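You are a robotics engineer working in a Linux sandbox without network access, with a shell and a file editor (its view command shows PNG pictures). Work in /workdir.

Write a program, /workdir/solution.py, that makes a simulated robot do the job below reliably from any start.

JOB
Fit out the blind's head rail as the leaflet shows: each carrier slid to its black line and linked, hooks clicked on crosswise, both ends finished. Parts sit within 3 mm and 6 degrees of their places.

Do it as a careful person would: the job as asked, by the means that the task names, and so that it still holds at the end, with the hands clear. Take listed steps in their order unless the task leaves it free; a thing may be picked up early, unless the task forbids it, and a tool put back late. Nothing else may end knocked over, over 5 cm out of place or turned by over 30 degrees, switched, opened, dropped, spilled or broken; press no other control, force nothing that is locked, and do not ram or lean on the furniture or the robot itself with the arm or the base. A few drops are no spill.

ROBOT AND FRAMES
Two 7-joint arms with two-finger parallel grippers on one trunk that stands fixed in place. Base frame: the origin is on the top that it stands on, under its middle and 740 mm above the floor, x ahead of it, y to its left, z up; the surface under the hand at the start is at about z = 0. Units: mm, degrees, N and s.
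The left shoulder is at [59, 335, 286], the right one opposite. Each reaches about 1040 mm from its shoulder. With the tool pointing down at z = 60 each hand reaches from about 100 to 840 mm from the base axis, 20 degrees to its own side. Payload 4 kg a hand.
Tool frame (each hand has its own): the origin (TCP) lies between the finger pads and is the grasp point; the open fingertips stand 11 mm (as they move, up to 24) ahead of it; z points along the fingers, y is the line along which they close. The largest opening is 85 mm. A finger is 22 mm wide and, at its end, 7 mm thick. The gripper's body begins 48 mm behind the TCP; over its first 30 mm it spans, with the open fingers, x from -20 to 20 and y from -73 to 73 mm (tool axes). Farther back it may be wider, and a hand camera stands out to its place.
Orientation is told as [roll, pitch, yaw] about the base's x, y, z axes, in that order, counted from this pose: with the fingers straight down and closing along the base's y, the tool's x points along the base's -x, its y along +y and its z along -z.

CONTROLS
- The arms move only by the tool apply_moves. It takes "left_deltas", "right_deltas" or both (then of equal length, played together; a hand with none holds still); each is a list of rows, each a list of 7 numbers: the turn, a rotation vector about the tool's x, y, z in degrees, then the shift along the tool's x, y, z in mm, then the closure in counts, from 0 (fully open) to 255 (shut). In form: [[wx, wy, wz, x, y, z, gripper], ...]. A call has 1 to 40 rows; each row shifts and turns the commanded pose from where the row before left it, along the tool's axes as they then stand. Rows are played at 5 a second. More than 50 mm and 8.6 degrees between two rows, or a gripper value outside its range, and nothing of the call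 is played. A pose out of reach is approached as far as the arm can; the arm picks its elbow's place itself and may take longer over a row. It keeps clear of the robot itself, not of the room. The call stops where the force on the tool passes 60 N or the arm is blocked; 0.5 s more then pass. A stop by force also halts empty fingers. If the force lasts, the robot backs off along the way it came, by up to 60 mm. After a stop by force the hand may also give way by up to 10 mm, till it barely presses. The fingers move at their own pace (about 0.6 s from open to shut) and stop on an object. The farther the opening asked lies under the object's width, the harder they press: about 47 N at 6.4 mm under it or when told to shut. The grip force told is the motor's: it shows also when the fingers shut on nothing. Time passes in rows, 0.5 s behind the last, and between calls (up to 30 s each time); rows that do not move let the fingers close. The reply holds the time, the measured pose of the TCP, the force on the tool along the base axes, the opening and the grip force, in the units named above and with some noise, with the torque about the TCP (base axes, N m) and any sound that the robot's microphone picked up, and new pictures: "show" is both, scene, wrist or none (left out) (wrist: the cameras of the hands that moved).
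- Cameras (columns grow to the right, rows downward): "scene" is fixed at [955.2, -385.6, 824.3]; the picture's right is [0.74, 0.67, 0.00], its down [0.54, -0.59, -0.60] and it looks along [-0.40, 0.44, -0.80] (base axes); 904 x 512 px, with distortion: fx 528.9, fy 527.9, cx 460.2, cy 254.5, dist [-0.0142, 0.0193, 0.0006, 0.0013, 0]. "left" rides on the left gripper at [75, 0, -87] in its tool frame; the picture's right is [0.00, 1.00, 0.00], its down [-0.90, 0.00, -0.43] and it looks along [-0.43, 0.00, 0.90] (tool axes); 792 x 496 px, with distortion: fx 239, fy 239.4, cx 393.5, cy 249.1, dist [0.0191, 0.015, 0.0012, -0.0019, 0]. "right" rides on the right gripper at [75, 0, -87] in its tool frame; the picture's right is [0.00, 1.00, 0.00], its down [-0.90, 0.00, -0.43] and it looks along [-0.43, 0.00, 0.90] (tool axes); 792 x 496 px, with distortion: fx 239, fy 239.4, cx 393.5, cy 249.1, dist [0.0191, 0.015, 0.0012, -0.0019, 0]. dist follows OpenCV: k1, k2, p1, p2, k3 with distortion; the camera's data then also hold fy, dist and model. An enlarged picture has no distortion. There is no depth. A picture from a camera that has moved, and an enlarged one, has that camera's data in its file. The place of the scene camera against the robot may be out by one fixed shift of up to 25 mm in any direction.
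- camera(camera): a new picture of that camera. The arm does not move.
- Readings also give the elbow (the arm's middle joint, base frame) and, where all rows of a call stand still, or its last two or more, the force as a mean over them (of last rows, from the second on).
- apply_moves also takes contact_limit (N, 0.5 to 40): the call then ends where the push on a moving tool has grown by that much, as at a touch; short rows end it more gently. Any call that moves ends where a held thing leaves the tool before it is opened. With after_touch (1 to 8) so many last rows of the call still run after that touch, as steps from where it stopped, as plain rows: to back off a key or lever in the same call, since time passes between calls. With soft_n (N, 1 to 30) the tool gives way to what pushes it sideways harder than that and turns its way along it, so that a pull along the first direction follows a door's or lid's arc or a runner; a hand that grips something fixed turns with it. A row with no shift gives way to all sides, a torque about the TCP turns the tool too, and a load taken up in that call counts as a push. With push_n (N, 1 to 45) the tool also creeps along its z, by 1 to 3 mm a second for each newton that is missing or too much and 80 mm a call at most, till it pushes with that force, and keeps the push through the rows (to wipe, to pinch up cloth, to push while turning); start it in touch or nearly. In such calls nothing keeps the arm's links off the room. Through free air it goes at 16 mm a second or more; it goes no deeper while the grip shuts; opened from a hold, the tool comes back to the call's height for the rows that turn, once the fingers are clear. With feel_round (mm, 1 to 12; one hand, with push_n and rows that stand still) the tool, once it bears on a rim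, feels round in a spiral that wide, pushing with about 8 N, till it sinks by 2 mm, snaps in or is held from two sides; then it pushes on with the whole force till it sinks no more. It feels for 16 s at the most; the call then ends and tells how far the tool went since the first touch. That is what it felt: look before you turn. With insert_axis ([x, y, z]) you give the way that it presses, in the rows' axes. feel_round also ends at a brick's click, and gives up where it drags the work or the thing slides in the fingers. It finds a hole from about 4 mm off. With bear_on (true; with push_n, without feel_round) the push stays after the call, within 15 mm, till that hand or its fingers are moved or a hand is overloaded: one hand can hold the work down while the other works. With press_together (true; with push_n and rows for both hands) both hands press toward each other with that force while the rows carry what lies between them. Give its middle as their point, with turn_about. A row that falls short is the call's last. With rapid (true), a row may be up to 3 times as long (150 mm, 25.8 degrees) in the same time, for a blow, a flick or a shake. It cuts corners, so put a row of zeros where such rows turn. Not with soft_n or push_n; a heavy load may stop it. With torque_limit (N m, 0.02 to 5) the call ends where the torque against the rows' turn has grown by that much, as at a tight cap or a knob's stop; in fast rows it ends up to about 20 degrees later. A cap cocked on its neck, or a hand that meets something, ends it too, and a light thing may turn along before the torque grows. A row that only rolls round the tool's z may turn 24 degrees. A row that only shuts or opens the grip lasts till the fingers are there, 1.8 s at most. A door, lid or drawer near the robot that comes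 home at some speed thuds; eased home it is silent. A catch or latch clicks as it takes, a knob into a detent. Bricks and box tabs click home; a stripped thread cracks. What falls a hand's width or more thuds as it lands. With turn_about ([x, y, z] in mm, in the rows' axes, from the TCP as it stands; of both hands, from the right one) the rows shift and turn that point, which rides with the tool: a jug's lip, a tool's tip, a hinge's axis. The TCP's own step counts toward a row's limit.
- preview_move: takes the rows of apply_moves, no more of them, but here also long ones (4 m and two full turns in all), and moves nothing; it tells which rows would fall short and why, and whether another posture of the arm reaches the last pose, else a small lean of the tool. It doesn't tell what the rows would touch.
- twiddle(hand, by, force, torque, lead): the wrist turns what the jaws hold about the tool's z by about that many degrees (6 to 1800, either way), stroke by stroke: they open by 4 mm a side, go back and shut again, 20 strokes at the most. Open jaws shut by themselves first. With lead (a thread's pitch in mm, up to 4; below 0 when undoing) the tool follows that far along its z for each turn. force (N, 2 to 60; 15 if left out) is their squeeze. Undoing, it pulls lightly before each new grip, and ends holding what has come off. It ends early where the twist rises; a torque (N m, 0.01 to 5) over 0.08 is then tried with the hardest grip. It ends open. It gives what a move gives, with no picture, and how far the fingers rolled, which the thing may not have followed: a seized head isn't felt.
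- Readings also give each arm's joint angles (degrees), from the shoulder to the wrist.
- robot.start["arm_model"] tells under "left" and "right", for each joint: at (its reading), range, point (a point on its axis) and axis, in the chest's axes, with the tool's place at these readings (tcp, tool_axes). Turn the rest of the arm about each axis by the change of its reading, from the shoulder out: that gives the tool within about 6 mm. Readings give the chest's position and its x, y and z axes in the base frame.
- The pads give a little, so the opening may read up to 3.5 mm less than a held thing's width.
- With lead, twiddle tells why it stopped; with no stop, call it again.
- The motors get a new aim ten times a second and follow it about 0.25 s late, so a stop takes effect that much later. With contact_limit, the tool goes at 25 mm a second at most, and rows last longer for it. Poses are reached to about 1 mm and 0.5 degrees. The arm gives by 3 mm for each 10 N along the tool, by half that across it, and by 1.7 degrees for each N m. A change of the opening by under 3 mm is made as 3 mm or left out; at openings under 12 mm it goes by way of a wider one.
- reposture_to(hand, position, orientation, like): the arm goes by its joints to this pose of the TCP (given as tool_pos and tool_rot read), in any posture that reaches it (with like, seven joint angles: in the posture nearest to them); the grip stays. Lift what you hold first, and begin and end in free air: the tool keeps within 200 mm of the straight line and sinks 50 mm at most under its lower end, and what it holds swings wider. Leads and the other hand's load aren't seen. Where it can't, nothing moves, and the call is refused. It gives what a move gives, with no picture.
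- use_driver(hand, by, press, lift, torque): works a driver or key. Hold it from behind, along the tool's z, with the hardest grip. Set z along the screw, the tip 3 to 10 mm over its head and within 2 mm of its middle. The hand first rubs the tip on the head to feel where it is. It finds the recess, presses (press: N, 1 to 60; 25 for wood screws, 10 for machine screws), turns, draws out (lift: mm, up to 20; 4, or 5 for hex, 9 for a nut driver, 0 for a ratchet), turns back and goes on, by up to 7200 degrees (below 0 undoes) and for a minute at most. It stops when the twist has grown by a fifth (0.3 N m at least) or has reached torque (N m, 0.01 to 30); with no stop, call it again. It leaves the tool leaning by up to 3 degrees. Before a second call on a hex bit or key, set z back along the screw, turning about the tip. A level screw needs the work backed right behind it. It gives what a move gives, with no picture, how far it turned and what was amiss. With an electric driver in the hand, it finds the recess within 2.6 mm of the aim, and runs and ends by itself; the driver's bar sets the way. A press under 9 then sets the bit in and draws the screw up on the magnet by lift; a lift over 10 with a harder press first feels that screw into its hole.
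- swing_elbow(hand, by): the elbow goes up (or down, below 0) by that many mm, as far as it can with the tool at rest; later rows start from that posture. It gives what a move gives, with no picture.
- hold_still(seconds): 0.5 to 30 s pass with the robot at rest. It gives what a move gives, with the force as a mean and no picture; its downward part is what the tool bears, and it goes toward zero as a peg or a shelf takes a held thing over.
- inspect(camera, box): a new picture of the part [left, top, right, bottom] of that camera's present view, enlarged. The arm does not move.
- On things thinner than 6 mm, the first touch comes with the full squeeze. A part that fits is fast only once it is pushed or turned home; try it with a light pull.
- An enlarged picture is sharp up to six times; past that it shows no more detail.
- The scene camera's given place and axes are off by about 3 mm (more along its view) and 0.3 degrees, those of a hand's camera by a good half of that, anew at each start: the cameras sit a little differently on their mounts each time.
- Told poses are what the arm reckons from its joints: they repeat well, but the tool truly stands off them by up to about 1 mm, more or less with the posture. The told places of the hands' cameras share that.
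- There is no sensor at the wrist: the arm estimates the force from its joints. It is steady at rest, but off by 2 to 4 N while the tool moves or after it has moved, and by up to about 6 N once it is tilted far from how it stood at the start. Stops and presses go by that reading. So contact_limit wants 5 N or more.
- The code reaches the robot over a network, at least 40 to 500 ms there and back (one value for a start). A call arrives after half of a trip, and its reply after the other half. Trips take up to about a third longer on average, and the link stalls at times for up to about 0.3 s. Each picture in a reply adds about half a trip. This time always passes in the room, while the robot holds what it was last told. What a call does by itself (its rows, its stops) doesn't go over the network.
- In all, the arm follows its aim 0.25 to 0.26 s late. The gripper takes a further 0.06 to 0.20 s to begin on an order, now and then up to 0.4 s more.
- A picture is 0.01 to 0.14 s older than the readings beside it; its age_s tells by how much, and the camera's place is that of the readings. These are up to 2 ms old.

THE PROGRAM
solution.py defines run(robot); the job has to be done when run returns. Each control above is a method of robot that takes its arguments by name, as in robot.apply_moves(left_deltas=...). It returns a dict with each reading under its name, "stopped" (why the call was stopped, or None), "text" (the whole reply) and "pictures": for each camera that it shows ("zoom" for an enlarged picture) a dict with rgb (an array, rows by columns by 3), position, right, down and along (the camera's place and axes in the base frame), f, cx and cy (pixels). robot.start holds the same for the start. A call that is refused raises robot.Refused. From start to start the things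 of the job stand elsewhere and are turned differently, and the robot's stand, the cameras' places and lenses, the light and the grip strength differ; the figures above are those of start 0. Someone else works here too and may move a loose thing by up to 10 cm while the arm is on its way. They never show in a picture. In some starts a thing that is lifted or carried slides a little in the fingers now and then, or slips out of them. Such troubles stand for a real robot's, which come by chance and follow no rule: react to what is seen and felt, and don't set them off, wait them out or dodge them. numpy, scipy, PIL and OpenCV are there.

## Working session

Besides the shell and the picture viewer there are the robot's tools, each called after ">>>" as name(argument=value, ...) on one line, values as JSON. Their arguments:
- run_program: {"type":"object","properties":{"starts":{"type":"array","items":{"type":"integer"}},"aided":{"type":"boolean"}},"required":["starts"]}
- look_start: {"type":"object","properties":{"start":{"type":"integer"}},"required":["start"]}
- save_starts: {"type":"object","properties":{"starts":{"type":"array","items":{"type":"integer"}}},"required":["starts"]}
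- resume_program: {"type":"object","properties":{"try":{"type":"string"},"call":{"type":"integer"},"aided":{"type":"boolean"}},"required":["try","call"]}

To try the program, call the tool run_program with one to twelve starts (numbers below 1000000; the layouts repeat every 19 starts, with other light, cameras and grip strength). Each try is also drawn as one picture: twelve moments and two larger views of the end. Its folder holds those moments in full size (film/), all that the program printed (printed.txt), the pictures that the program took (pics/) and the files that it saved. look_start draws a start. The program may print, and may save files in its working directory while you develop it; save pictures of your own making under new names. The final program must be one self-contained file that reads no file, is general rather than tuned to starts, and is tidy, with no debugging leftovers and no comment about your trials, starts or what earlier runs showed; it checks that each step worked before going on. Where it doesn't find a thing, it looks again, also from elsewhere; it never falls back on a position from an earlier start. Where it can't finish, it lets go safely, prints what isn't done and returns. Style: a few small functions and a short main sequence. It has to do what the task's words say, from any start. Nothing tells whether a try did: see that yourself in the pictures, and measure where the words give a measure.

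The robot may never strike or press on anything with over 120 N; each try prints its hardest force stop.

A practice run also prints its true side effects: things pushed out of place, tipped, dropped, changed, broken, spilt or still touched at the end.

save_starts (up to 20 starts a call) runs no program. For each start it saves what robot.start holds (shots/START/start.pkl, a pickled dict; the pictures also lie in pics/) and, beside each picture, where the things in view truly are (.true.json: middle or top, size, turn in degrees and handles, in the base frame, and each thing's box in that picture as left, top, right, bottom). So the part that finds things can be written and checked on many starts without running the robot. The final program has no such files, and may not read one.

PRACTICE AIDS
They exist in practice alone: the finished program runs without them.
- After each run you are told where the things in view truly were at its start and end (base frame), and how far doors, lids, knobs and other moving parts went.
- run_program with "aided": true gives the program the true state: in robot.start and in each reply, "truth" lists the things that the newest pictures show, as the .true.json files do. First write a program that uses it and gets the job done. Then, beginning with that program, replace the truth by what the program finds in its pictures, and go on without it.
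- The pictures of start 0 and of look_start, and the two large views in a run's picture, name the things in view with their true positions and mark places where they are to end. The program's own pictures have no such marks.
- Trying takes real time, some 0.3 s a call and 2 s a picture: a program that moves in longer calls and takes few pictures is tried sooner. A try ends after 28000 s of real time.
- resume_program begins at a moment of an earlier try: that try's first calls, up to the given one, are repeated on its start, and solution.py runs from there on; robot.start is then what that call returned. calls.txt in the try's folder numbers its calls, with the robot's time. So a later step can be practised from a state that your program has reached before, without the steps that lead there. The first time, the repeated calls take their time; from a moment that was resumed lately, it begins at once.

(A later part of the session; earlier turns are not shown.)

View /workdir/start0/pics/000_scene.png

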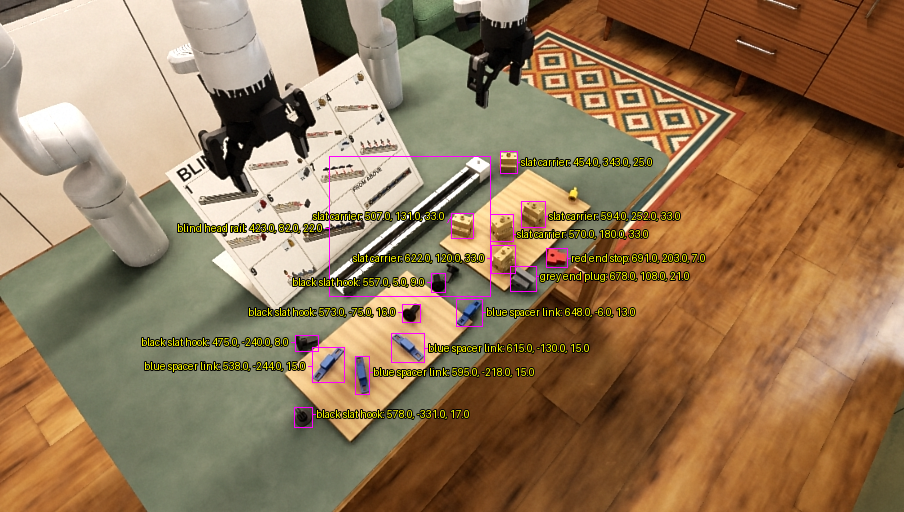

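```bash
cd /workdir; cat runs/002_start5/calls.txt | cut -c1-150 | head -30; ls runs/002_start5/pics/*.png
```

```text
1 0.2 s inspect
2 0.4 s inspect
runs/002_start5/pics/000_left.png
runs/002_start5/pics/000_right.png
runs/002_start5/pics/000_scene.png
runs/002_start5/pics/001_zoom.png
runs/002_start5/pics/002_zoom.png
```

```bash
cd /workdir; ls runs/003_start5/pics/*.png | head -30; cut -c1-100 runs/003_start5/calls.txt | head -30; grep -n -i "leaflet" runs/003_start5/solution.py | head
```

```text
runs/003_start5/pics/000_left.png
runs/003_start5/pics/000_right.png
runs/003_start5/pics/000_scene.png
runs/003_start5/pics/001_zoom.png
runs/003_start5/pics/002_zoom.png
runs/003_start5/pics/003_zoom.png
runs/003_start5/pics/004_zoom.png
runs/003_start5/pics/005_zoom.png
runs/003_start5/pics/006_zoom.png
runs/003_start5/pics/007_zoom.png
runs/003_start5/pics/008_zoom.png
1 0.2 s inspect
2 0.4 s inspect
3 0.7 s inspect
4 0.9 s inspect
5 1.2 s inspect
6 1.4 s inspect
7 1.7 s inspect
8 2.0 s inspect
```

View /workdir/runs/002_start5/pics/001_zoom.png

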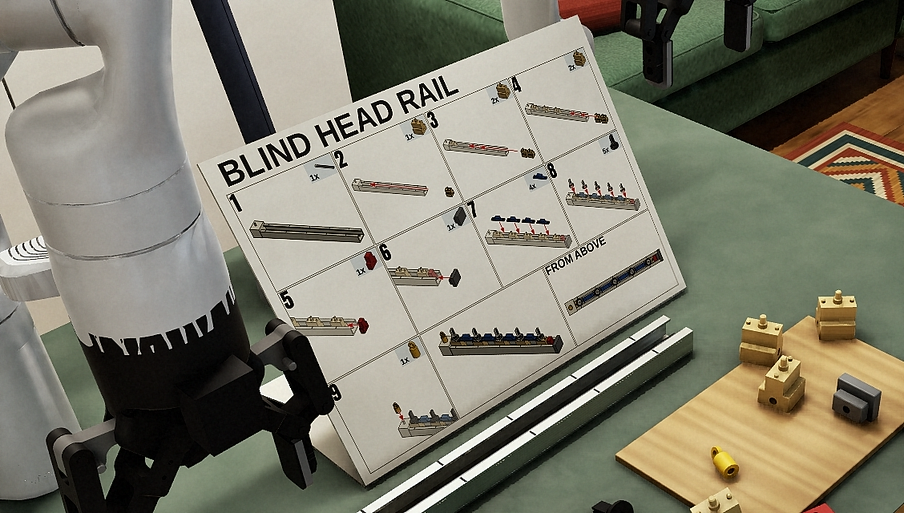

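>>> run_program(starts=[172,174,175,176,177,178,179,180,181,187])

```text
start 172: the program ran to its end; ended at 1868 s after 981 calls; force stops 0; side effects: none; picture: runs/033_start172/film.png
truly, at the start (base frame, mm): blind head rail middle [420.0, 30.0, 22.0], turned 90.0 degrees; slat carrier middle [681.0, 92.0, 30.0], turned 64.0 degrees; slat carrier middle [615.0, 245.0, 33.0], turned -38.0 degrees; slat carrier middle [510.0, 336.0, 33.0], turned -171.0 degrees; slat carrier middle [478.0, 165.0, 29.0], turned -139.0 degrees; slat carrier middle [673.0, 315.0, 33.0], turned 172.0 degrees; red end stop middle [559.0, 132.0, 26.0], turned -108.0 degrees; grey end plug middle [611.0, 114.0, 24.0], turned -6.0 degrees; blue spacer link middle [579.0, -244.0, 15.0], turned -78.0 degrees; blue spacer link middle [615.0, -300.0, 15.0], turned -90.0 degrees; blue spacer link middle [585.0, -108.0, 15.0], turned -107.0 degrees; blue spacer link middle [669.0, -198.0, 14.0], turned -167.0 degrees; black slat hook middle [532.0, -161.0, 16.0], turned 118.0 degrees; black slat hook middle [479.0, -207.0, 8.0], turned 52.0 degrees; black slat hook middle [394.0, -234.0, 8.0], turned 98.0 degrees; black slat hook middle [493.0, -110.0, 13.0], turned 119.0 degrees
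truly, at the end (base frame, mm): blind head rail middle [420.0, 29.0, 22.0], turned 90.0 degrees; slat carrier middle [420.0, 192.0, 28.0], turned 91.0 degrees; slat carrier middle [421.0, -51.0, 28.0], turned -90.0 degrees; slat carrier middle [420.0, 30.0, 28.0], turned 89.0 degrees; slat carrier middle [420.0, 111.0, 28.0], turned -90.0 degrees; slat carrier middle [420.0, -131.0, 28.0], turned 90.0 degrees; red end stop middle [421.0, 225.0, 21.0], turned -90.0 degrees; grey end plug middle [421.0, 253.0, 16.0], turned 90.0 degrees; blue spacer link middle [421.0, -90.0, 46.0], turned 89.0 degrees; blue spacer link middle [420.0, -10.0, 46.0], turned -91.0 degrees; blue spacer link middle [420.0, 151.0, 46.0], turned -90.0 degrees; blue spacer link middle [421.0, 71.0, 46.0], turned -91.0 degrees; black slat hook middle [420.0, 30.0, 60.0], turned -90.0 degrees; black slat hook middle [420.0, 111.0, 60.0], turned -90.0 degrees; black slat hook middle [421.0, -51.0, 60.0], turned -90.0 degrees; black slat hook middle [420.0, -131.0, 60.0], turned -90.0 degrees
Part 11 (link): the link is not where it was.
Part 6 (end stop): the end stop does not stay at its place.
The head rail is fitted out.

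start 174: the program ran to its end; ended at 1935 s after 934 calls; force stops 0; side effects: none; picture: runs/033_start174/film.png
truly, at the start (base frame, mm): blind head rail middle [370.0, 80.0, 22.0], turned 90.0 degrees; slat carrier middle [486.0, 428.0, 30.0], turned -150.0 degrees; slat carrier middle [402.0, 347.0, 25.0], turned -135.0 degrees; slat carrier middle [419.0, 186.0, 25.0], turned 84.0 degrees; slat carrier middle [493.0, 326.0, 33.0], turned -85.0 degrees; slat carrier middle [604.0, 162.0, 33.0], turned 169.0 degrees; red end stop middle [644.0, 248.0, 7.0], turned -162.0 degrees; grey end plug middle [625.0, 436.0, 12.0], turned 41.0 degrees; blue spacer link middle [331.0, -183.0, 7.0], turned 60.0 degrees; blue spacer link middle [546.0, -158.0, 15.0], turned -163.0 degrees; blue spacer link middle [565.0, -80.0, 15.0], turned 180.0 degrees; blue spacer link middle [579.0, -16.0, 15.0], turned 121.0 degrees; black slat hook middle [419.0, -192.0, 8.0], turned -89.0 degrees; black slat hook middle [418.0, -239.0, 8.0], turned 150.0 degrees; black slat hook middle [562.0, -250.0, 15.0], turned -67.0 degrees; black slat hook middle [515.0, 13.0, 16.0], turned -154.0 degrees
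truly, at the end (base frame, mm): blind head rail middle [371.0, 77.0, 22.0], turned 90.0 degrees; slat carrier middle [370.0, -2.0, 28.0], turned 90.0 degrees; slat carrier middle [371.0, 80.0, 28.0], turned 88.0 degrees; slat carrier middle [372.0, 161.0, 28.0], turned 90.0 degrees; slat carrier middle [371.0, 242.0, 28.0], turned -90.0 degrees; slat carrier middle [370.0, -83.0, 28.0], turned 90.0 degrees; red end stop middle [371.0, 267.0, 21.0], turned -90.0 degrees; grey end plug middle [372.0, 292.0, 16.0], turned 90.0 degrees; blue spacer link middle [370.0, -42.0, 46.0], turned 90.0 degrees; blue spacer link middle [371.0, 120.0, 46.0], turned -90.0 degrees; blue spacer link middle [370.0, 39.0, 46.0], turned -90.0 degrees; blue spacer link middle [371.0, 200.0, 46.0], turned 89.0 degrees; black slat hook middle [370.0, -2.0, 60.0], turned -90.0 degrees; black slat hook middle [372.0, 161.0, 60.0], turned -91.0 degrees; black slat hook middle [371.0, 242.0, 60.0], turned -90.0 degrees; black slat hook middle [370.0, -83.0, 60.0], turned -90.0 degrees
Part 2 (carrier): the carrier did not come between the fingers.
The head rail is fitted out.

start 175: the program ran to its end; ended at 1514 s after 820 calls; force stops 0; side effects: none; picture: runs/033_start175/film.png
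truly, at the start (base frame, mm): blind head rail middle [366.0, 34.0, 22.0], turned 88.0 degrees; slat carrier middle [501.0, 133.0, 33.0], turned 112.0 degrees; slat carrier middle [524.0, 313.0, 33.0], turned -122.0 degrees; slat carrier middle [332.0, 344.0, 25.0], turned -14.0 degrees; slat carrier middle [449.0, 247.0, 33.0], turned -88.0 degrees; slat carrier middle [612.0, 103.0, 33.0], turned -130.0 degrees; red end stop middle [639.0, 284.0, 7.0], turned -105.0 degrees; grey end plug middle [572.0, 265.0, 24.0], turned 90.0 degrees; blue spacer link middle [528.0, -272.0, 15.0], turned 25.0 degrees; blue spacer link middle [528.0, -199.0, 15.0], turned -174.0 degrees; blue spacer link middle [570.0, -146.0, 15.0], turned -144.0 degrees; blue spacer link middle [585.0, -17.0, 15.0], turned -12.0 degrees; black slat hook middle [418.0, -216.0, 8.0], turned -147.0 degrees; black slat hook middle [413.0, -276.0, 10.0], turned -162.0 degrees; black slat hook middle [478.0, -160.0, 25.0], turned 90.0 degrees; black slat hook middle [513.0, 19.0, 8.0], turned -52.0 degrees
truly, at the end (base frame, mm): blind head rail middle [366.0, 18.0, 22.0], turned 88.0 degrees; slat carrier middle [363.0, -61.0, 28.0], turned 88.0 degrees; slat carrier middle [366.0, 20.0, 28.0], turned 89.0 degrees; slat carrier middle [371.0, 181.0, 28.0], turned 88.0 degrees; slat carrier middle [369.0, 101.0, 28.0], turned -92.0 degrees; slat carrier middle [361.0, -142.0, 28.0], turned 88.0 degrees; red end stop middle [372.0, 214.0, 21.0], turned 88.0 degrees; grey end plug middle [372.0, 233.0, 16.0], turned 88.0 degrees; blue spacer link middle [370.0, 141.0, 46.0], turned 88.0 degrees; blue spacer link middle [367.0, 61.0, 46.0], turned -91.0 degrees; blue spacer link middle [365.0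, -20.0, 46.0], turned 88.0 degrees; blue spacer link middle [363.0, -102.0, 46.0], turned -90.0 degrees; black slat hook middle [369.0, 101.0, 60.0], turned -92.0 degrees; black slat hook middle [363.0, -61.0, 60.0], turned -92.0 degrees; black slat hook middle [361.0, -142.0, 60.0], turned 88.0 degrees; black slat hook middle [366.0, 20.0, 60.0], turned 88.0 degrees
Part 13 (hook): the right hand lost its part.
The head rail is fitted out.

start 176: the program ran to its end; ended at 1767 s after 961 calls; force stops 0; side effects: none; picture: runs/033_start176/film.png
truly, at the start (base frame, mm): blind head rail middle [370.0, -20.0, 22.0], turned 90.0 degrees; slat carrier middle [635.0, 275.0, 28.0], turned 81.0 degrees; slat carrier middle [508.0, 188.0, 33.0], turned -78.0 degrees; slat carrier middle [452.0, 227.0, 33.0], turned 23.0 degrees; slat carrier middle [482.0, 310.0, 33.0], turned -136.0 degrees; slat carrier middle [576.0, 13.0, 30.0], turned 68.0 degrees; red end stop middle [638.0, 77.0, 7.0], turned -170.0 degrees; grey end plug middle [572.0, 215.0, 24.0], turned 90.0 degrees; blue spacer link middle [555.0, -302.0, 15.0], turned 95.0 degrees; blue spacer link middle [361.0, -319.0, 7.0], turned -175.0 degrees; blue spacer link middle [562.0, -191.0, 15.0], turned -115.0 degrees; blue spacer link middle [565.0, -110.0, 15.0], turned -148.0 degrees; black slat hook middle [498.0, -338.0, 25.0], turned 91.0 degrees; black slat hook middle [508.0, -236.0, 16.0], turned -6.0 degrees; black slat hook middle [410.0, -223.0, 9.0], turned 98.0 degrees; black slat hook middle [442.0, -188.0, 8.0], turned -17.0 degrees
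truly, at the end (base frame, mm): blind head rail middle [369.0, -23.0, 22.0], turned 90.0 degrees; slat carrier middle [368.0, 140.0, 28.0], turned -90.0 degrees; slat carrier middle [369.0, -21.0, 28.0], turned 90.0 degrees; slat carrier middle [370.0, -102.0, 28.0], turned -90.0 degrees; slat carrier middle [369.0, 63.0, 28.0], turned 89.0 degrees; slat carrier middle [370.0, -183.0, 28.0], turned -90.0 degrees; red end stop middle [369.0, 166.0, 21.0], turned -90.0 degrees; grey end plug middle [368.0, 192.0, 16.0], turned 90.0 degrees; blue spacer link middle [370.0, -143.0, 46.0], turned -90.0 degrees; blue spacer link middle [369.0, 101.0, 46.0], turned -90.0 degrees; blue spacer link middle [369.0, 20.0, 46.0], turned -90.0 degrees; blue spacer link middle [369.0, -62.0, 46.0], turned -90.0 degrees; black slat hook middle [370.0, -183.0, 60.0], turned 90.0 degrees; black slat hook middle [370.0, -102.0, 60.0], turned -89.0 degrees; black slat hook middle [368.0, 140.0, 60.0], turned -90.0 degrees; black slat hook middle [369.0, 63.0, 60.0], turned -90.0 degrees
Part 6 (end stop): the rail is not where it was.
The head rail is fitted out.

start 177: the program ran to its end; ended at 1527 s after 798 calls; force stops 0; side effects: none; picture: runs/033_start177/film.png
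truly, at the start (base frame, mm): blind head rail middle [364.0, 121.0, 22.0], turned 90.0 degrees; slat carrier middle [509.0, 114.0, 30.0], turned -171.0 degrees; slat carrier middle [498.0, 204.0, 33.0], turned -143.0 degrees; slat carrier middle [427.0, 335.0, 29.0], turned -62.0 degrees; slat carrier middle [493.0, 364.0, 33.0], turned -174.0 degrees; slat carrier middle [627.0, 189.0, 30.0], turned -154.0 degrees; red end stop middle [611.0, 368.0, 26.0], turned -168.0 degrees; grey end plug middle [572.0, 292.0, 24.0], turned -4.0 degrees; blue spacer link middle [348.0, -229.0, 7.0], turned -16.0 degrees; blue spacer link middle [527.0, -176.0, 15.0], turned -93.0 degrees; blue spacer link middle [569.0, -134.0, 15.0], turned 58.0 degrees; blue spacer link middle [611.0, -231.0, 15.0], turned 6.0 degrees; black slat hook middle [459.0, -233.0, 16.0], turned 89.0 degrees; black slat hook middle [481.0, -166.0, 25.0], turned 87.0 degrees; black slat hook middle [477.0, -96.0, 16.0], turned 10.0 degrees; black slat hook middle [459.0, -10.0, 13.0], turned -61.0 degrees
truly, at the end (base frame, mm): blind head rail middle [364.0, 119.0, 22.0], turned 91.0 degrees; slat carrier middle [362.0, 283.0, 28.0], turned 91.0 degrees; slat carrier middle [366.0, -40.0, 28.0], turned 90.0 degrees; slat carrier middle [364.0, 121.0, 28.0], turned -89.0 degrees; slat carrier middle [365.0, 41.0, 28.0], turned 91.0 degrees; slat carrier middle [363.0, 202.0, 28.0], turned 91.0 degrees; red end stop middle [362.0, 315.0, 21.0], turned 91.0 degrees; grey end plug middle [361.0, 334.0, 16.0], turned 91.0 degrees; blue spacer link middle [362.0, 243.0, 46.0], turned 90.0 degrees; blue spacer link middle [365.0, 81.0, 46.0], turned -90.0 degrees; blue spacer link middle [365.0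, 0.0, 46.0], turned 91.0 degrees; blue spacer link middle [364.0, 162.0, 46.0], turned 90.0 degrees; black slat hook middle [362.0, 283.0, 60.0], turned -89.0 degrees; black slat hook middle [366.0, -40.0, 60.0], turned 90.0 degrees; black slat hook middle [365.0, 41.0, 60.0], turned -89.0 degrees; black slat hook middle [363.0, 202.0, 60.0], turned 91.0 degrees
Part 5 (carrier): the right arm fell short.
The head rail is fitted out.

start 178: the program ran to its end; ended at 2055 s after 1045 calls; force stops 0; side effects: none; picture: runs/033_start178/film.png
truly, at the start (base frame, mm): blind head rail middle [316.0, 24.0, 22.0], turned -134.0 degrees; slat carrier middle [567.0, 48.0, 33.0], turned -110.0 degrees; slat carrier middle [721.0, 209.0, 33.0], turned 150.0 degrees; slat carrier middle [580.0, 222.0, 25.0], turned 73.0 degrees; slat carrier middle [546.0, 168.0, 25.0], turned 114.0 degrees; slat carrier middle [577.0, -70.0, 29.0], turned -175.0 degrees; red end stop middle [634.0, 28.0, 26.0], turned -137.0 degrees; grey end plug middle [765.0, 97.0, 21.0], turned -81.0 degrees; blue spacer link middle [342.0, -216.0, 15.0], turned -26.0 degrees; blue spacer link middle [286.0, -287.0, 15.0], turned 113.0 degrees; blue spacer link middle [407.0, -185.0, 15.0], turned 135.0 degrees; blue spacer link middle [343.0, -332.0, 12.0], turned -153.0 degrees; black slat hook middle [245.0, -223.0, 25.0], turned 45.0 degrees; black slat hook middle [226.0, -169.0, 9.0], turned 28.0 degrees; black slat hook middle [258.0, -139.0, 12.0], turned 150.0 degrees; black slat hook middle [370.0, -124.0, 16.0], turned 147.0 degrees
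truly, at the end (base frame, mm): blind head rail middle [319.0, 27.0, 22.0], turned -133.0 degrees; slat carrier middle [318.0, 26.0, 28.0], turned 46.0 degrees; slat carrier middle [206.0, -92.0, 28.0], turned -133.0 degrees; slat carrier middle [262.0, -32.0, 28.0], turned 47.0 degrees; slat carrier middle [428.0, 143.0, 28.0], turned -133.0 degrees; slat carrier middle [373.0, 85.0, 28.0], turned -133.0 degrees; red end stop middle [188.0, -111.0, 21.0], turned -135.0 degrees; grey end plug middle [169.0, -131.0, 16.0], turned -131.0 degrees; blue spacer link middle [346.0, 55.0, 46.0], turned -133.0 degrees; blue spacer link middle [234.0, -62.0, 46.0], turned 46.0 degrees; blue spacer link middle [291.0, -3.0, 46.0], turned 47.0 degrees; blue spacer link middle [400.0, 113.0, 46.0], turned -134.0 degrees; black slat hook middle [428.0, 143.0, 60.0], turned 47.0 degrees; black slat hook middle [318.0, 26.0, 60.0], turned 46.0 degrees; black slat hook middle [373.0, 85.0, 60.0], turned 47.0 degrees; black slat hook middle [206.0, -92.0, 60.0], turned 47.0 degrees
Part 3 (carrier): the carrier did not come between the fingers.
Part 6 (end stop): the end stop does not stay at its place.
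Part 7 (end plug): the left hand met something.
Part 6 (end stop): the rail is not where it was.
Part 6 (end stop): the leaflet was not found.
Part 6 (end stop): the leaflet was not found.
Part 5 (carrier): the leaflet was not found.
Part 5 (carrier): the leaflet was not found.
Not done or not sure: end stop (part 6)

start 179: the program ran to its end; ended at 1809 s after 854 calls; force stops 0; side effects: none; picture: runs/033_start179/film.png
truly, at the start (base frame, mm): blind head rail middle [420.0, 130.0, 22.0], turned 90.0 degrees; slat carrier middle [633.0, 285.0, 33.0], turned 5.0 degrees; slat carrier middle [477.0, 340.0, 25.0], turned 88.0 degrees; slat carrier middle [453.0, 404.0, 25.0], turned -86.0 degrees; slat carrier middle [522.0, 238.0, 33.0], turned -11.0 degrees; slat carrier middle [664.0, 358.0, 33.0], turned 146.0 degrees; red end stop middle [680.0, 468.0, 22.0], turned 105.0 degrees; grey end plug middle [624.0, 490.0, 12.0], turned 116.0 degrees; blue spacer link middle [446.0, -188.0, 7.0], turned -39.0 degrees; blue spacer link middle [592.0, -84.0, 15.0], turned -164.0 degrees; blue spacer link middle [611.0, -4.0, 15.0], turned 151.0 degrees; blue spacer link middle [615.0, 75.0, 15.0], turned -154.0 degrees; black slat hook middle [589.0, -191.0, 16.0], turned 35.0 degrees; black slat hook middle [406.0, -138.0, 8.0], turned -99.0 degrees; black slat hook middle [532.0, -131.0, 16.0], turned 58.0 degrees; black slat hook middle [498.0, -6.0, 16.0], turned 150.0 degrees
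truly, at the end (base frame, mm): blind head rail middle [420.0, 128.0, 22.0], turned 90.0 degrees; slat carrier middle [420.0, 292.0, 28.0], turned -90.0 degrees; slat carrier middle [420.0, 209.0, 28.0], turned -90.0 degrees; slat carrier middle [420.0, -33.0, 28.0], turned 90.0 degrees; slat carrier middle [420.0, 130.0, 28.0], turned -90.0 degrees; slat carrier middle [420.0, 48.0, 28.0], turned 90.0 degrees; red end stop middle [420.0, 323.0, 21.0], turned -90.0 degrees; grey end plug middle [420.0, 343.0, 16.0], turned 90.0 degrees; blue spacer link middle [421.0, 252.0, 46.0], turned 90.0 degrees; blue spacer link middle [419.0, 88.0, 46.0], turned -91.0 degrees; blue spacer link middle [419.0, 8.0, 46.0], turned -90.0 degrees; blue spacer link middle [421.0, 170.0, 46.0], turned -91.0 degrees; black slat hook middle [420.0, 209.0, 60.0], turned -90.0 degrees; black slat hook middle [420.0, 130.0, 60.0], turned -90.0 degrees; black slat hook middle [420.0, 292.0, 60.0], turned 90.0 degrees; black slat hook middle [420.0, -33.0, 60.0], turned 90.0 degrees
Part 13 (hook): the hook does not go onto its pin.
The head rail is fitted out.

start 180: the program ran to its end; ended at 1638 s after 899 calls; force stops 0; side effects: none; picture: runs/033_start180/film.png
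truly, at the start (base frame, mm): blind head rail middle [365.0, -83.0, 22.0], turned -91.0 degrees; slat carrier middle [434.0, 34.0, 30.0], turned -42.0 degrees; slat carrier middle [509.0, 257.0, 33.0], turned -97.0 degrees; slat carrier middle [488.0, 160.0, 33.0], turned 90.0 degrees; slat carrier middle [425.0, 228.0, 29.0], turned 47.0 degrees; slat carrier middle [585.0, 3.0, 33.0], turned 1.0 degrees; red end stop middle [641.0, 107.0, 7.0], turned 18.0 degrees; grey end plug middle [613.0, 198.0, 24.0], turned -157.0 degrees; blue spacer link middle [423.0, -315.0, 7.0], turned -71.0 degrees; blue spacer link middle [538.0, -230.0, 15.0], turned 122.0 degrees; blue spacer link middle [557.0, -349.0, 15.0], turned 51.0 degrees; blue spacer link middle [606.0, -193.0, 15.0], turned -54.0 degrees; black slat hook middle [436.0, -383.0, 12.0], turned 8.0 degrees; black slat hook middle [484.0, -357.0, 16.0], turned 79.0 degrees; black slat hook middle [478.0, -260.0, 25.0], turned 90.0 degrees; black slat hook middle [516.0, -62.0, 8.0], turned 36.0 degrees
truly, at the end (base frame, mm): blind head rail middle [366.0, -74.0, 22.0], turned -91.0 degrees; slat carrier middle [367.0, 5.0, 28.0], turned -91.0 degrees; slat carrier middle [363.0, -237.0, 28.0], turned -91.0 degrees; slat carrier middle [366.0, -76.0, 28.0], turned 89.0 degrees; slat carrier middle [364.0, -157.0, 28.0], turned 89.0 degrees; slat carrier middle [369.0, 86.0, 28.0], turned 89.0 degrees; red end stop middle [362.0, -268.0, 21.0], turned -93.0 degrees; grey end plug middle [362.0, -292.0, 16.0], turned -89.0 degrees; blue spacer link middle [364.0, -198.0, 46.0], turned 89.0 degrees; blue spacer link middle [365.0, -117.0, 46.0], turned -90.0 degrees; blue spacer link middle [366.0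, -36.0, 46.0], turned 89.0 degrees; blue spacer link middle [368.0, 47.0, 46.0], turned 89.0 degrees; black slat hook middle [367.0, 5.0, 60.0], turned -91.0 degrees; black slat hook middle [364.0, -157.0, 60.0], turned 89.0 degrees; black slat hook middle [369.0, 86.0, 60.0], turned 89.0 degrees; black slat hook middle [363.0, -237.0, 60.0], turned 89.0 degrees
Part 17 (wand eye): the wand eye did not come between the fingers.
The head rail is fitted out.

start 181: the program ran to its end; ended at 2346 s after 1104 calls; force stops 0; side effects: none; picture: runs/033_start181/film.png
truly, at the start (base frame, mm): blind head rail middle [416.0, 33.0, 22.0], turned 87.0 degrees; slat carrier middle [579.0, 130.0, 33.0], turned -160.0 degrees; slat carrier middle [476.0, 178.0, 29.0], turned 112.0 degrees; slat carrier middle [559.0, 223.0, 33.0], turned 179.0 degrees; slat carrier middle [440.0, 317.0, 25.0], turned 21.0 degrees; slat carrier middle [682.0, 95.0, 29.0], turned -84.0 degrees; red end stop middle [648.0, 189.0, 26.0], turned -126.0 degrees; grey end plug middle [660.0, 304.0, 24.0], turned -13.0 degrees; blue spacer link middle [479.0, -230.0, 7.0], turned -89.0 degrees; blue spacer link middle [588.0, -239.0, 15.0], turned 56.0 degrees; blue spacer link middle [599.0, -137.0, 15.0], turned 113.0 degrees; blue spacer link middle [635.0, -20.0, 15.0], turned 126.0 degrees; black slat hook middle [452.0, -290.0, 8.0], turned 147.0 degrees; black slat hook middle [528.0, -216.0, 25.0], turned 90.0 degrees; black slat hook middle [528.0, -160.0, 25.0], turned 90.0 degrees; black slat hook middle [537.0, -24.0, 16.0], turned 153.0 degrees
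truly, at the end (base frame, mm): blind head rail middle [420.0, 19.0, 22.0], turned 86.0 degrees; slat carrier middle [420.0, 21.0, 28.0], turned 86.0 degrees; slat carrier middle [426.0, 102.0, 28.0], turned -94.0 degrees; slat carrier middle [414.0, -59.0, 28.0], turned 86.0 degrees; slat carrier middle [408.0, -140.0, 28.0], turned -95.0 degrees; slat carrier middle [432.0, 181.0, 28.0], turned 86.0 degrees; red end stop middle [434.0, 206.0, 21.0], turned 86.0 degrees; grey end plug middle [435.0, 235.0, 16.0], turned 86.0 degrees; blue spacer link middle [429.0, 142.0, 46.0], turned -94.0 degrees; blue spacer link middle [411.0, -100.0, 46.0], turned 86.0 degrees; blue spacer link middle [423.0, 62.0, 46.0], turned -95.0 degrees; blue spacer link middle [417.0, -19.0, 46.0], turned -95.0 degrees; black slat hook middle [432.0, 181.0, 60.0], turned 86.0 degrees; black slat hook middle [414.0, -59.0, 60.0], turned 85.0 degrees; black slat hook middle [408.0, -140.0, 60.0], turned 85.0 degrees; black slat hook middle [426.0, 102.0, 60.0], turned 85.0 degrees
Part 1 (carrier): the left hand met something.
Part 11 (link): the left hand met something.
Part 14 (hook): the right hand lost its part.
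Part 6 (end stop): the end stop does not stay at its place.
Part 6 (end stop): the lines on the rail do not show.
Part 6 (end stop): the lines on the rail do not show.
Part 5 (carrier): the lines on the rail do not show.
Part 5 (carrier): the lines on the rail do not show.
Part 5 (carrier): the lines on the rail do not show.
Not done or not sure: carrier (part 5), end stop (part 6)

start 187: the program ran to its end; ended at 1947 s after 954 calls; force stops 0; side effects: none; picture: runs/033_start187/film.png
truly, at the start (base frame, mm): blind head rail middle [419.0, -62.0, 22.0], turned 90.0 degrees; slat carrier middle [584.0, -40.0, 29.0], turned 125.0 degrees; slat carrier middle [496.0, 45.0, 33.0], turned -68.0 degrees; slat carrier middle [576.0, 165.0, 33.0], turned -128.0 degrees; slat carrier middle [473.0, 239.0, 28.0], turned 179.0 degrees; slat carrier middle [679.0, 24.0, 30.0], turned 149.0 degrees; red end stop middle [661.0, 119.0, 26.0], turned 108.0 degrees; grey end plug middle [656.0, 180.0, 24.0], turned 163.0 degrees; blue spacer link middle [615.0, -350.0, 15.0], turned 180.0 degrees; blue spacer link middle [615.0, -290.0, 15.0], turned 180.0 degrees; blue spacer link middle [615.0, -230.0, 15.0], turned 180.0 degrees; blue spacer link middle [645.0, -106.0, 13.0], turned 148.0 degrees; black slat hook middle [408.0, -306.0, 9.0], turned 22.0 degrees; black slat hook middle [471.0, -402.0, 8.0], turned -65.0 degrees; black slat hook middle [503.0, -317.0, 16.0], turned -72.0 degrees; black slat hook middle [541.0, -229.0, 16.0], turned -2.0 degrees
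truly, at the end (base frame, mm): blind head rail middle [417.0, -137.0, 22.0], turned 89.0 degrees; slat carrier middle [416.0, -298.0, 28.0], turned 89.0 degrees; slat carrier middle [417.0, -217.0, 28.0], turned 89.0 degrees; slat carrier middle [417.0, -53.0, 28.0], turned 89.0 degrees; slat carrier middle [417.0, -135.0, 28.0], turned 89.0 degrees; slat carrier middle [419.0, 26.0, 28.0], turned 90.0 degrees; red end stop middle [419.0, 57.0, 21.0], turned -91.0 degrees; grey end plug middle [420.0, 85.0, 16.0], turned 89.0 degrees; blue spacer link middle [416.0, -257.0, 46.0], turned -91.0 degrees; blue spacer link middle [416.0, -176.0, 46.0], turned -91.0 degrees; blue spacer link middle [417.0, -94.0, 46.0], turned -90.0 degrees; blue spacer link middle [418.0, -13.0, 46.0], turned -92.0 degrees; black slat hook middle [416.0, -298.0, 60.0], turned 89.0 degrees; black slat hook middle [417.0, -217.0, 60.0], turned 89.0 degrees; black slat hook middle [417.0, -135.0, 60.0], turned 89.0 degrees; black slat hook middle [419.0, 26.0, 60.0], turned 90.0 degrees
Part 6 (end stop): the end stop does not go into the rail.
Part 6 (end stop): the left hand lost its part.
Part 11 (link): the link did not come between the fingers.
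Part 6 (end stop): the rail is not where it was.
The head rail is fitted out.
```

```bash
cd /workdir; ls runs/033_start174 runs/033_start174/pics | head -20; cat runs/033_start174/printed.txt | cut -c1-200; tail -70 runs/033_start174/calls.txt | cut -c1-80 | tr '\n' ';'; diff <(sed '/======== debugging/,$d' runs/032_start163/solution.py) solution.py
```

```text
runs/033_start174:
calls.txt
film
film.png
pics
printed.txt
solution.py

runs/033_start174/pics:
000_left.json
000_left.png
000_right.json
000_right.png
000_scene.json
000_scene.png
006_zoom.json
006_zoom.png
008_zoom.json
008_zoom.png
009_zoom.json
Part 2 (carrier): the carrier did not come between the fingers.
The head rail is fitted out.
865 1822.1 s apply_moves;866 1823.7 s apply_moves;867 1824.0 s inspect;868 1828.9 s apply_moves;869 1830.1 s apply_moves;870 1830.4 s inspect;871 1833.1 s apply_moves;872 1835.4 s apply_moves;873 1836.9 s apply_moves;874 1838.2 s apply_moves;875 1839.7 s apply_moves;876 1841.3 s apply_moves;877 1841.6 s inspect;878 1844.5 s apply_moves;879 1845.6 s apply_moves;880 1845.9 s inspect;881 1848.6 s apply_moves;882 1850.9 s apply_moves;883 1852.3 s apply_moves;884 1853.6 s apply_moves;885 1854.8 s apply_moves;886 1856.4 s apply_moves;887 1856.7 s inspect;888 1859.7 s apply_moves;889 1860.7 s apply_moves;890 1861.0 s inspect;891 1863.9 s apply_moves;892 1865.0 s apply_moves;893 1865.3 s inspect;894 1868.0 s apply_moves;895 1870.3 s apply_moves;896 1871.7 s apply_moves;897 1872.9 s apply_moves;898 1874.1 s apply_moves;899 1875.7 s apply_moves;900 1876.0 s inspect;901 1879.0 s apply_moves;902 1880.0 s apply_moves;903 1880.3 s inspect;904 1885.5 s apply_moves;905 1887.0 s apply_moves;906 1888.2 s apply_moves;907 1888.5 s inspect;908 1891.0 s apply_moves;909 1893.3 s apply_moves;910 1894.6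 s apply_moves;911 1895.8 s apply_moves;912 1897.0 s apply_moves;913 1898.6 s apply_moves;914 1899.0 s inspect;915 1901.7 s apply_moves;916 1903.3 s apply_moves;917 1904.3 s apply_moves;918 1904.7 s inspect;919 1907.4 s apply_moves;920 1909.0 s apply_moves;921 1910.0 s apply_moves;922 1910.3 s inspect;923 1912.7 s apply_moves;924 1915.1 s apply_moves;925 1916.3 s apply_moves;926 1917.5 s apply_moves;927 1918.7 s apply_moves;928 1920.3 s apply_moves;929 1920.7 s inspect;930 1923.5 s apply_moves;931 1925.1 s apply_moves;932 1926.1 s apply_moves;933 1926.4 s inspect;934 1934.5 s apply_moves;407c407
< PLUG = Kind('end plug', Shape([box(0, 11.9, -20.7, 20.7, .3, 31.7), box(-11.8, 0, -16.4, 16.4, 4.2, 22)],
---
> PLUG = Kind('end plug', Shape([box(0, 12, -21, 21, .3, 32, 1.3), box(-11.8, 0, -16.4, 16.4, 4.2, 22)],
410c410
<             [(Y, 41.4, (9, 0, 20)), (Y, 41.4, (6, 0, 14)), (X, 23.7, 14 * Z), (Z, 31.4, (6, 0, 16))], 8, two_way=False)
---
>             [(Y, 42, (9, 0, 20)), (Y, 42, (6, 0, 14)), (X, 23.8, 14 * Z), (Z, 31.7, (6, 0, 16))], 8, two_way=False)
450,453c450,453
<     masks = dict(table=(abs(warm) < .14) & (abs(leafy) < .06) & (bright > -1), wood=(warm > .25) & (leafy > -.1) & ~beige,
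<                  plain=plain, white=plain & (bright > 0), grey=plain & (abs(bright + .2) < .5), black=plain & (bright < -.4),
<                  blue=warm < -.45, red=(leafy < -.35) & (warm > .6), yellow=(leafy > .14) & (warm > .6),
<                  beige=beige & (warm > .15) & (leafy < .14))
---
>     masks = dict(table=(abs(warm) < .14) & (abs(leafy) < .06) & (bright > -1), plain=plain, white=plain & (bright > 0),
>                  grey=plain & (abs(bright + .2) < .5), black=plain & (bright < -.4), blue=warm < -.45,
>                  red=(leafy < -.35) & (warm > .6), yellow=(leafy > .14) & (warm > .6),
>                  wood=(warm > .25) & (leafy > -.1) & ~beige, beige=beige & (warm > .15) & (leafy < .14))
477c477,478
<     pattern = np.float32(sum(w * ((x0 <= x) & (x <= x1) & (y0 <= abs(y)) & (abs(y) <= y1)) for x0, x1, y0, y1, w in fields))
---
>     pattern = np.float32(sum(weight * ((x0 <= x) & (x <= x1) & (y0 <= abs(y)) & (abs(y) <= y1))
>                              for x0, x1, y0, y1, weight in fields))
633c634,635
<             T = pose(self.shoulder + [radius * np.cos(bearing), radius * np.sin(bearing), z], np.c_[x, np.cross(axis, x), axis])
---
>             at = self.shoulder + [radius * np.cos(bearing), radius * np.sin(bearing), z]
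>             T = pose(at, np.c_[x, np.cross(axis, x), axis])
692a695
>         """Opens or shuts; a hand that pressed on its load stays where it is when it lets go."""
694a698,699
>         if opening and mismatch(self.aim, self.T)[0] > 1.5:
>             self.aim = blend(self.aim, self.T, .9)
748c753
<         return np.random.default_rng(self.setbacks).random(count) * self.tries
---
>         return np.random.default_rng(self.setbacks).random(count) * min(self.tries, 3)
774c779,780
<         rail, score = find_rail([view.behind(self.assembly()[1:]) for view in views], masks['white'], masks['table'], former)
---
>         fitted = self.assembly()[1:]
>         rail, score = find_rail([view.behind(fitted) for view in views], masks['white'], masks['table'], former)
851c857
<                 cost = .12 * rank + 2.5 / depth + abs(aside) / 25 if found else 0
---
>                 cost = .12 * rank + 4 / depth - .15 + abs(aside) / 25 if found else 0
896,897c902,904
<     tolls = np.r_[np.zeros(first), np.repeat([2.5 + norm(at - near) / 600 - room / 110 for at, room in spots], len(lying))]
<     costs = reach_costs(bench, kind, poses, np.r_[np.zeros(first), np.repeat([at[2] for at, _ in spots], len(lying))])
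---
>     tolls, floors = np.array([(0, 0)] * first + [(2.5 + norm(at - near) / 600 - room / 110, at[2])
>                                                  for at, room in spots for _ in lying], float).T
>     costs = reach_costs(bench, kind, poses, floors)
1032c1039,1040
<     view, slack = view.behind(bench.assembly()[1:]), (20, 20, .01, .01, .01, 1)
---
>     view = view.behind([(shape, T) for shape, T in bench.assembly()[1:] if shape is not PLUG.shape])
>     slack = 20, 20, .01, .01, .01, 1
1368c1376
<         if not all(persist(bench, action, step, 6) for step in steps):
---
>         if not all(persist(bench, action, step, 9) for step in steps):
1370c1378
<         doubts = [step for step in checks if not persist(bench, true_up, step, 2)]
---
>         doubts = [step for step in checks if not persist(bench, true_up, step, 3)]
1377,1378d1384
< 
< 
```

View /workdir/runs/033_start174/film.png

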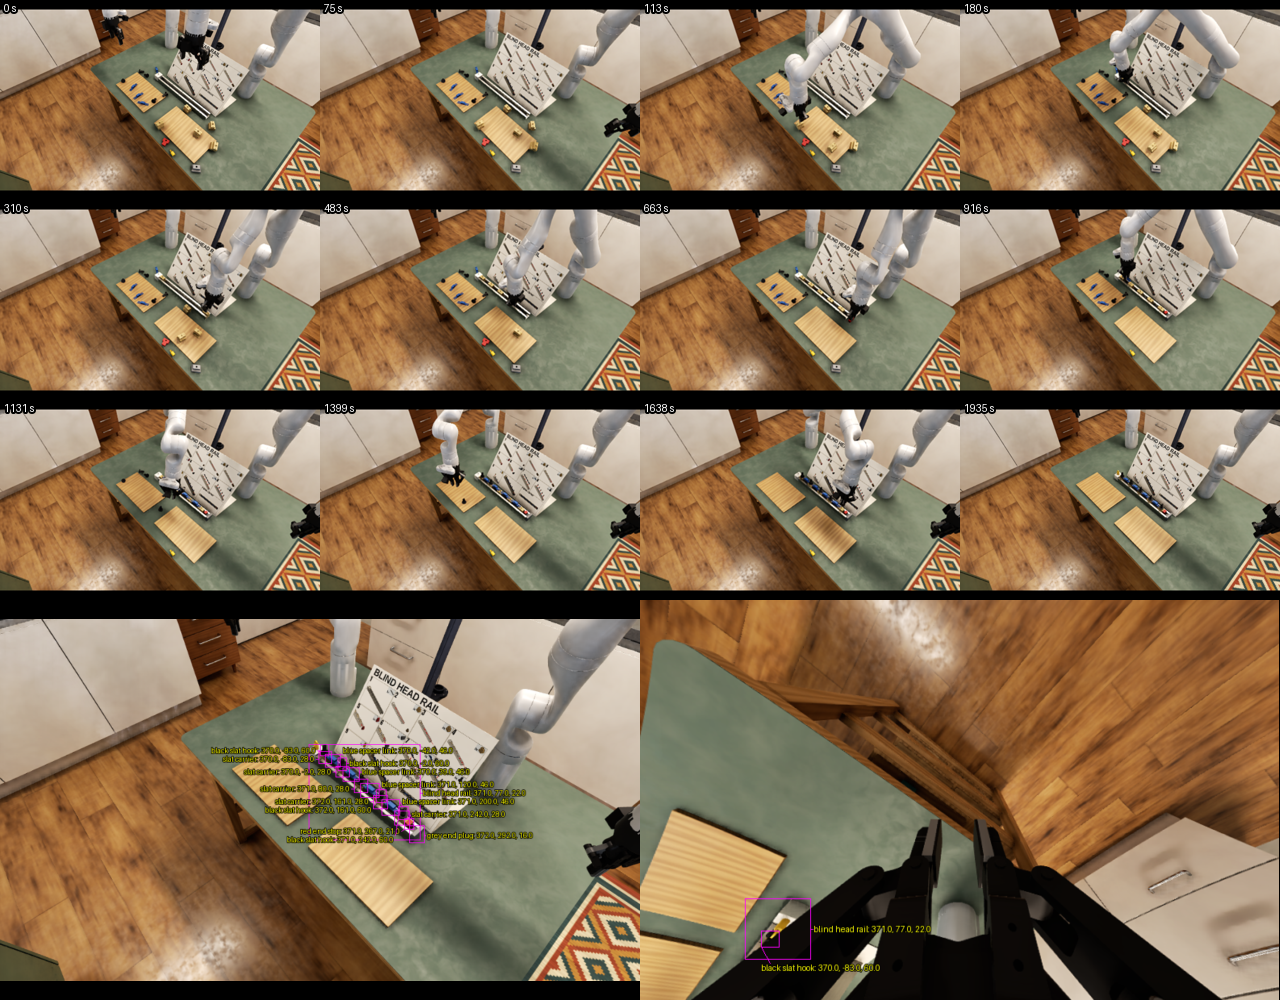

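```bash
cd /workdir; cat mont.py; for s in 174 172 176 187; do echo $s $(ls runs/033_start$s/pics/*_zoom.png | tail -32 | xargs -n1 basename | sed 's/_zoom.png//' | tr '\n' ' '); done; cat runs/033_start174/pics/$(ls runs/033_start174/pics | grep json | tail -1); grep inspect runs/033_start174/calls.txt | tail -32 | cut -d' ' -f1 | tr '\n' ' '
```

```text
import sys
from PIL import Image
out,cols,sc=sys.argv[1],int(sys.argv[2]),float(sys.argv[3])
ims=[Image.open(f).convert('RGB') for f in sys.argv[4:]]
W=max(i.width for i in ims);H=max(i.height for i in ims)
rows=(len(ims)+cols-1)//cols
m=Image.new('RGB',(W*cols,H*rows))
for k,i in enumerate(ims): m.paste(i,((k%cols)*W,(k//cols)*H))
if sc!=1: m=m.resize((int(m.width*sc),int(m.height*sc)),Image.LANCZOS)
m.save(out)
174 815 817 825 830 835 841 846 851 864 866 881 883 891 905 909 915 922 930 933 940 943 950 953 956 963 966 970 977 981 985 993 997
172 785 790 803 805 819 821 833 835 848 850 862 864 877 879 888 900 902 915 917 926 939 943 945 951 958 965 972 980 990 991 994 995
176 843 851 866 870 875 883 890 897 901 902 905 906 912 913 916 917 923 931 938 945 952 955 962 965 972 975 982 985 990 994 995 999
187 836 838 846 851 866 868 881 883 891 905 909 914 921 928 935 939 940 943 944 950 951 954 955 962 969 976 983 986 989 992 995 998
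{"position": [372.5, 276.7, 186.0], "right": [1.0, -0.0075, -0.0027], "down": [-0.0056, -0.902, 0.4318], "along": [-0.0057, -0.4317, -0.902], "f": 721.9, "cx": 393.3, "cy": 245.1, "age_s": 0.043}755 757 765 770 775 780 785 790 803 805 819 821 829 843 847 853 860 867 870 877 880 887 890 893 900 903 907 914 918 922 929 933 
```

```bash
cd /workdir; f=$(ls runs/033_start174/pics/*_zoom.png | sort -t/ -k4 -n | tail -26 | head -12); echo $f | tr ' ' '\n' | xargs -n1 basename | tr '\n' ' '; python3 mont.py /tmp/m.png 3 .62 $f
```

```text
846_zoom.png 851_zoom.png 864_zoom.png 866_zoom.png 881_zoom.png 883_zoom.png 891_zoom.png 905_zoom.png 909_zoom.png 915_zoom.png 922_zoom.png 930_zoom.png 
```

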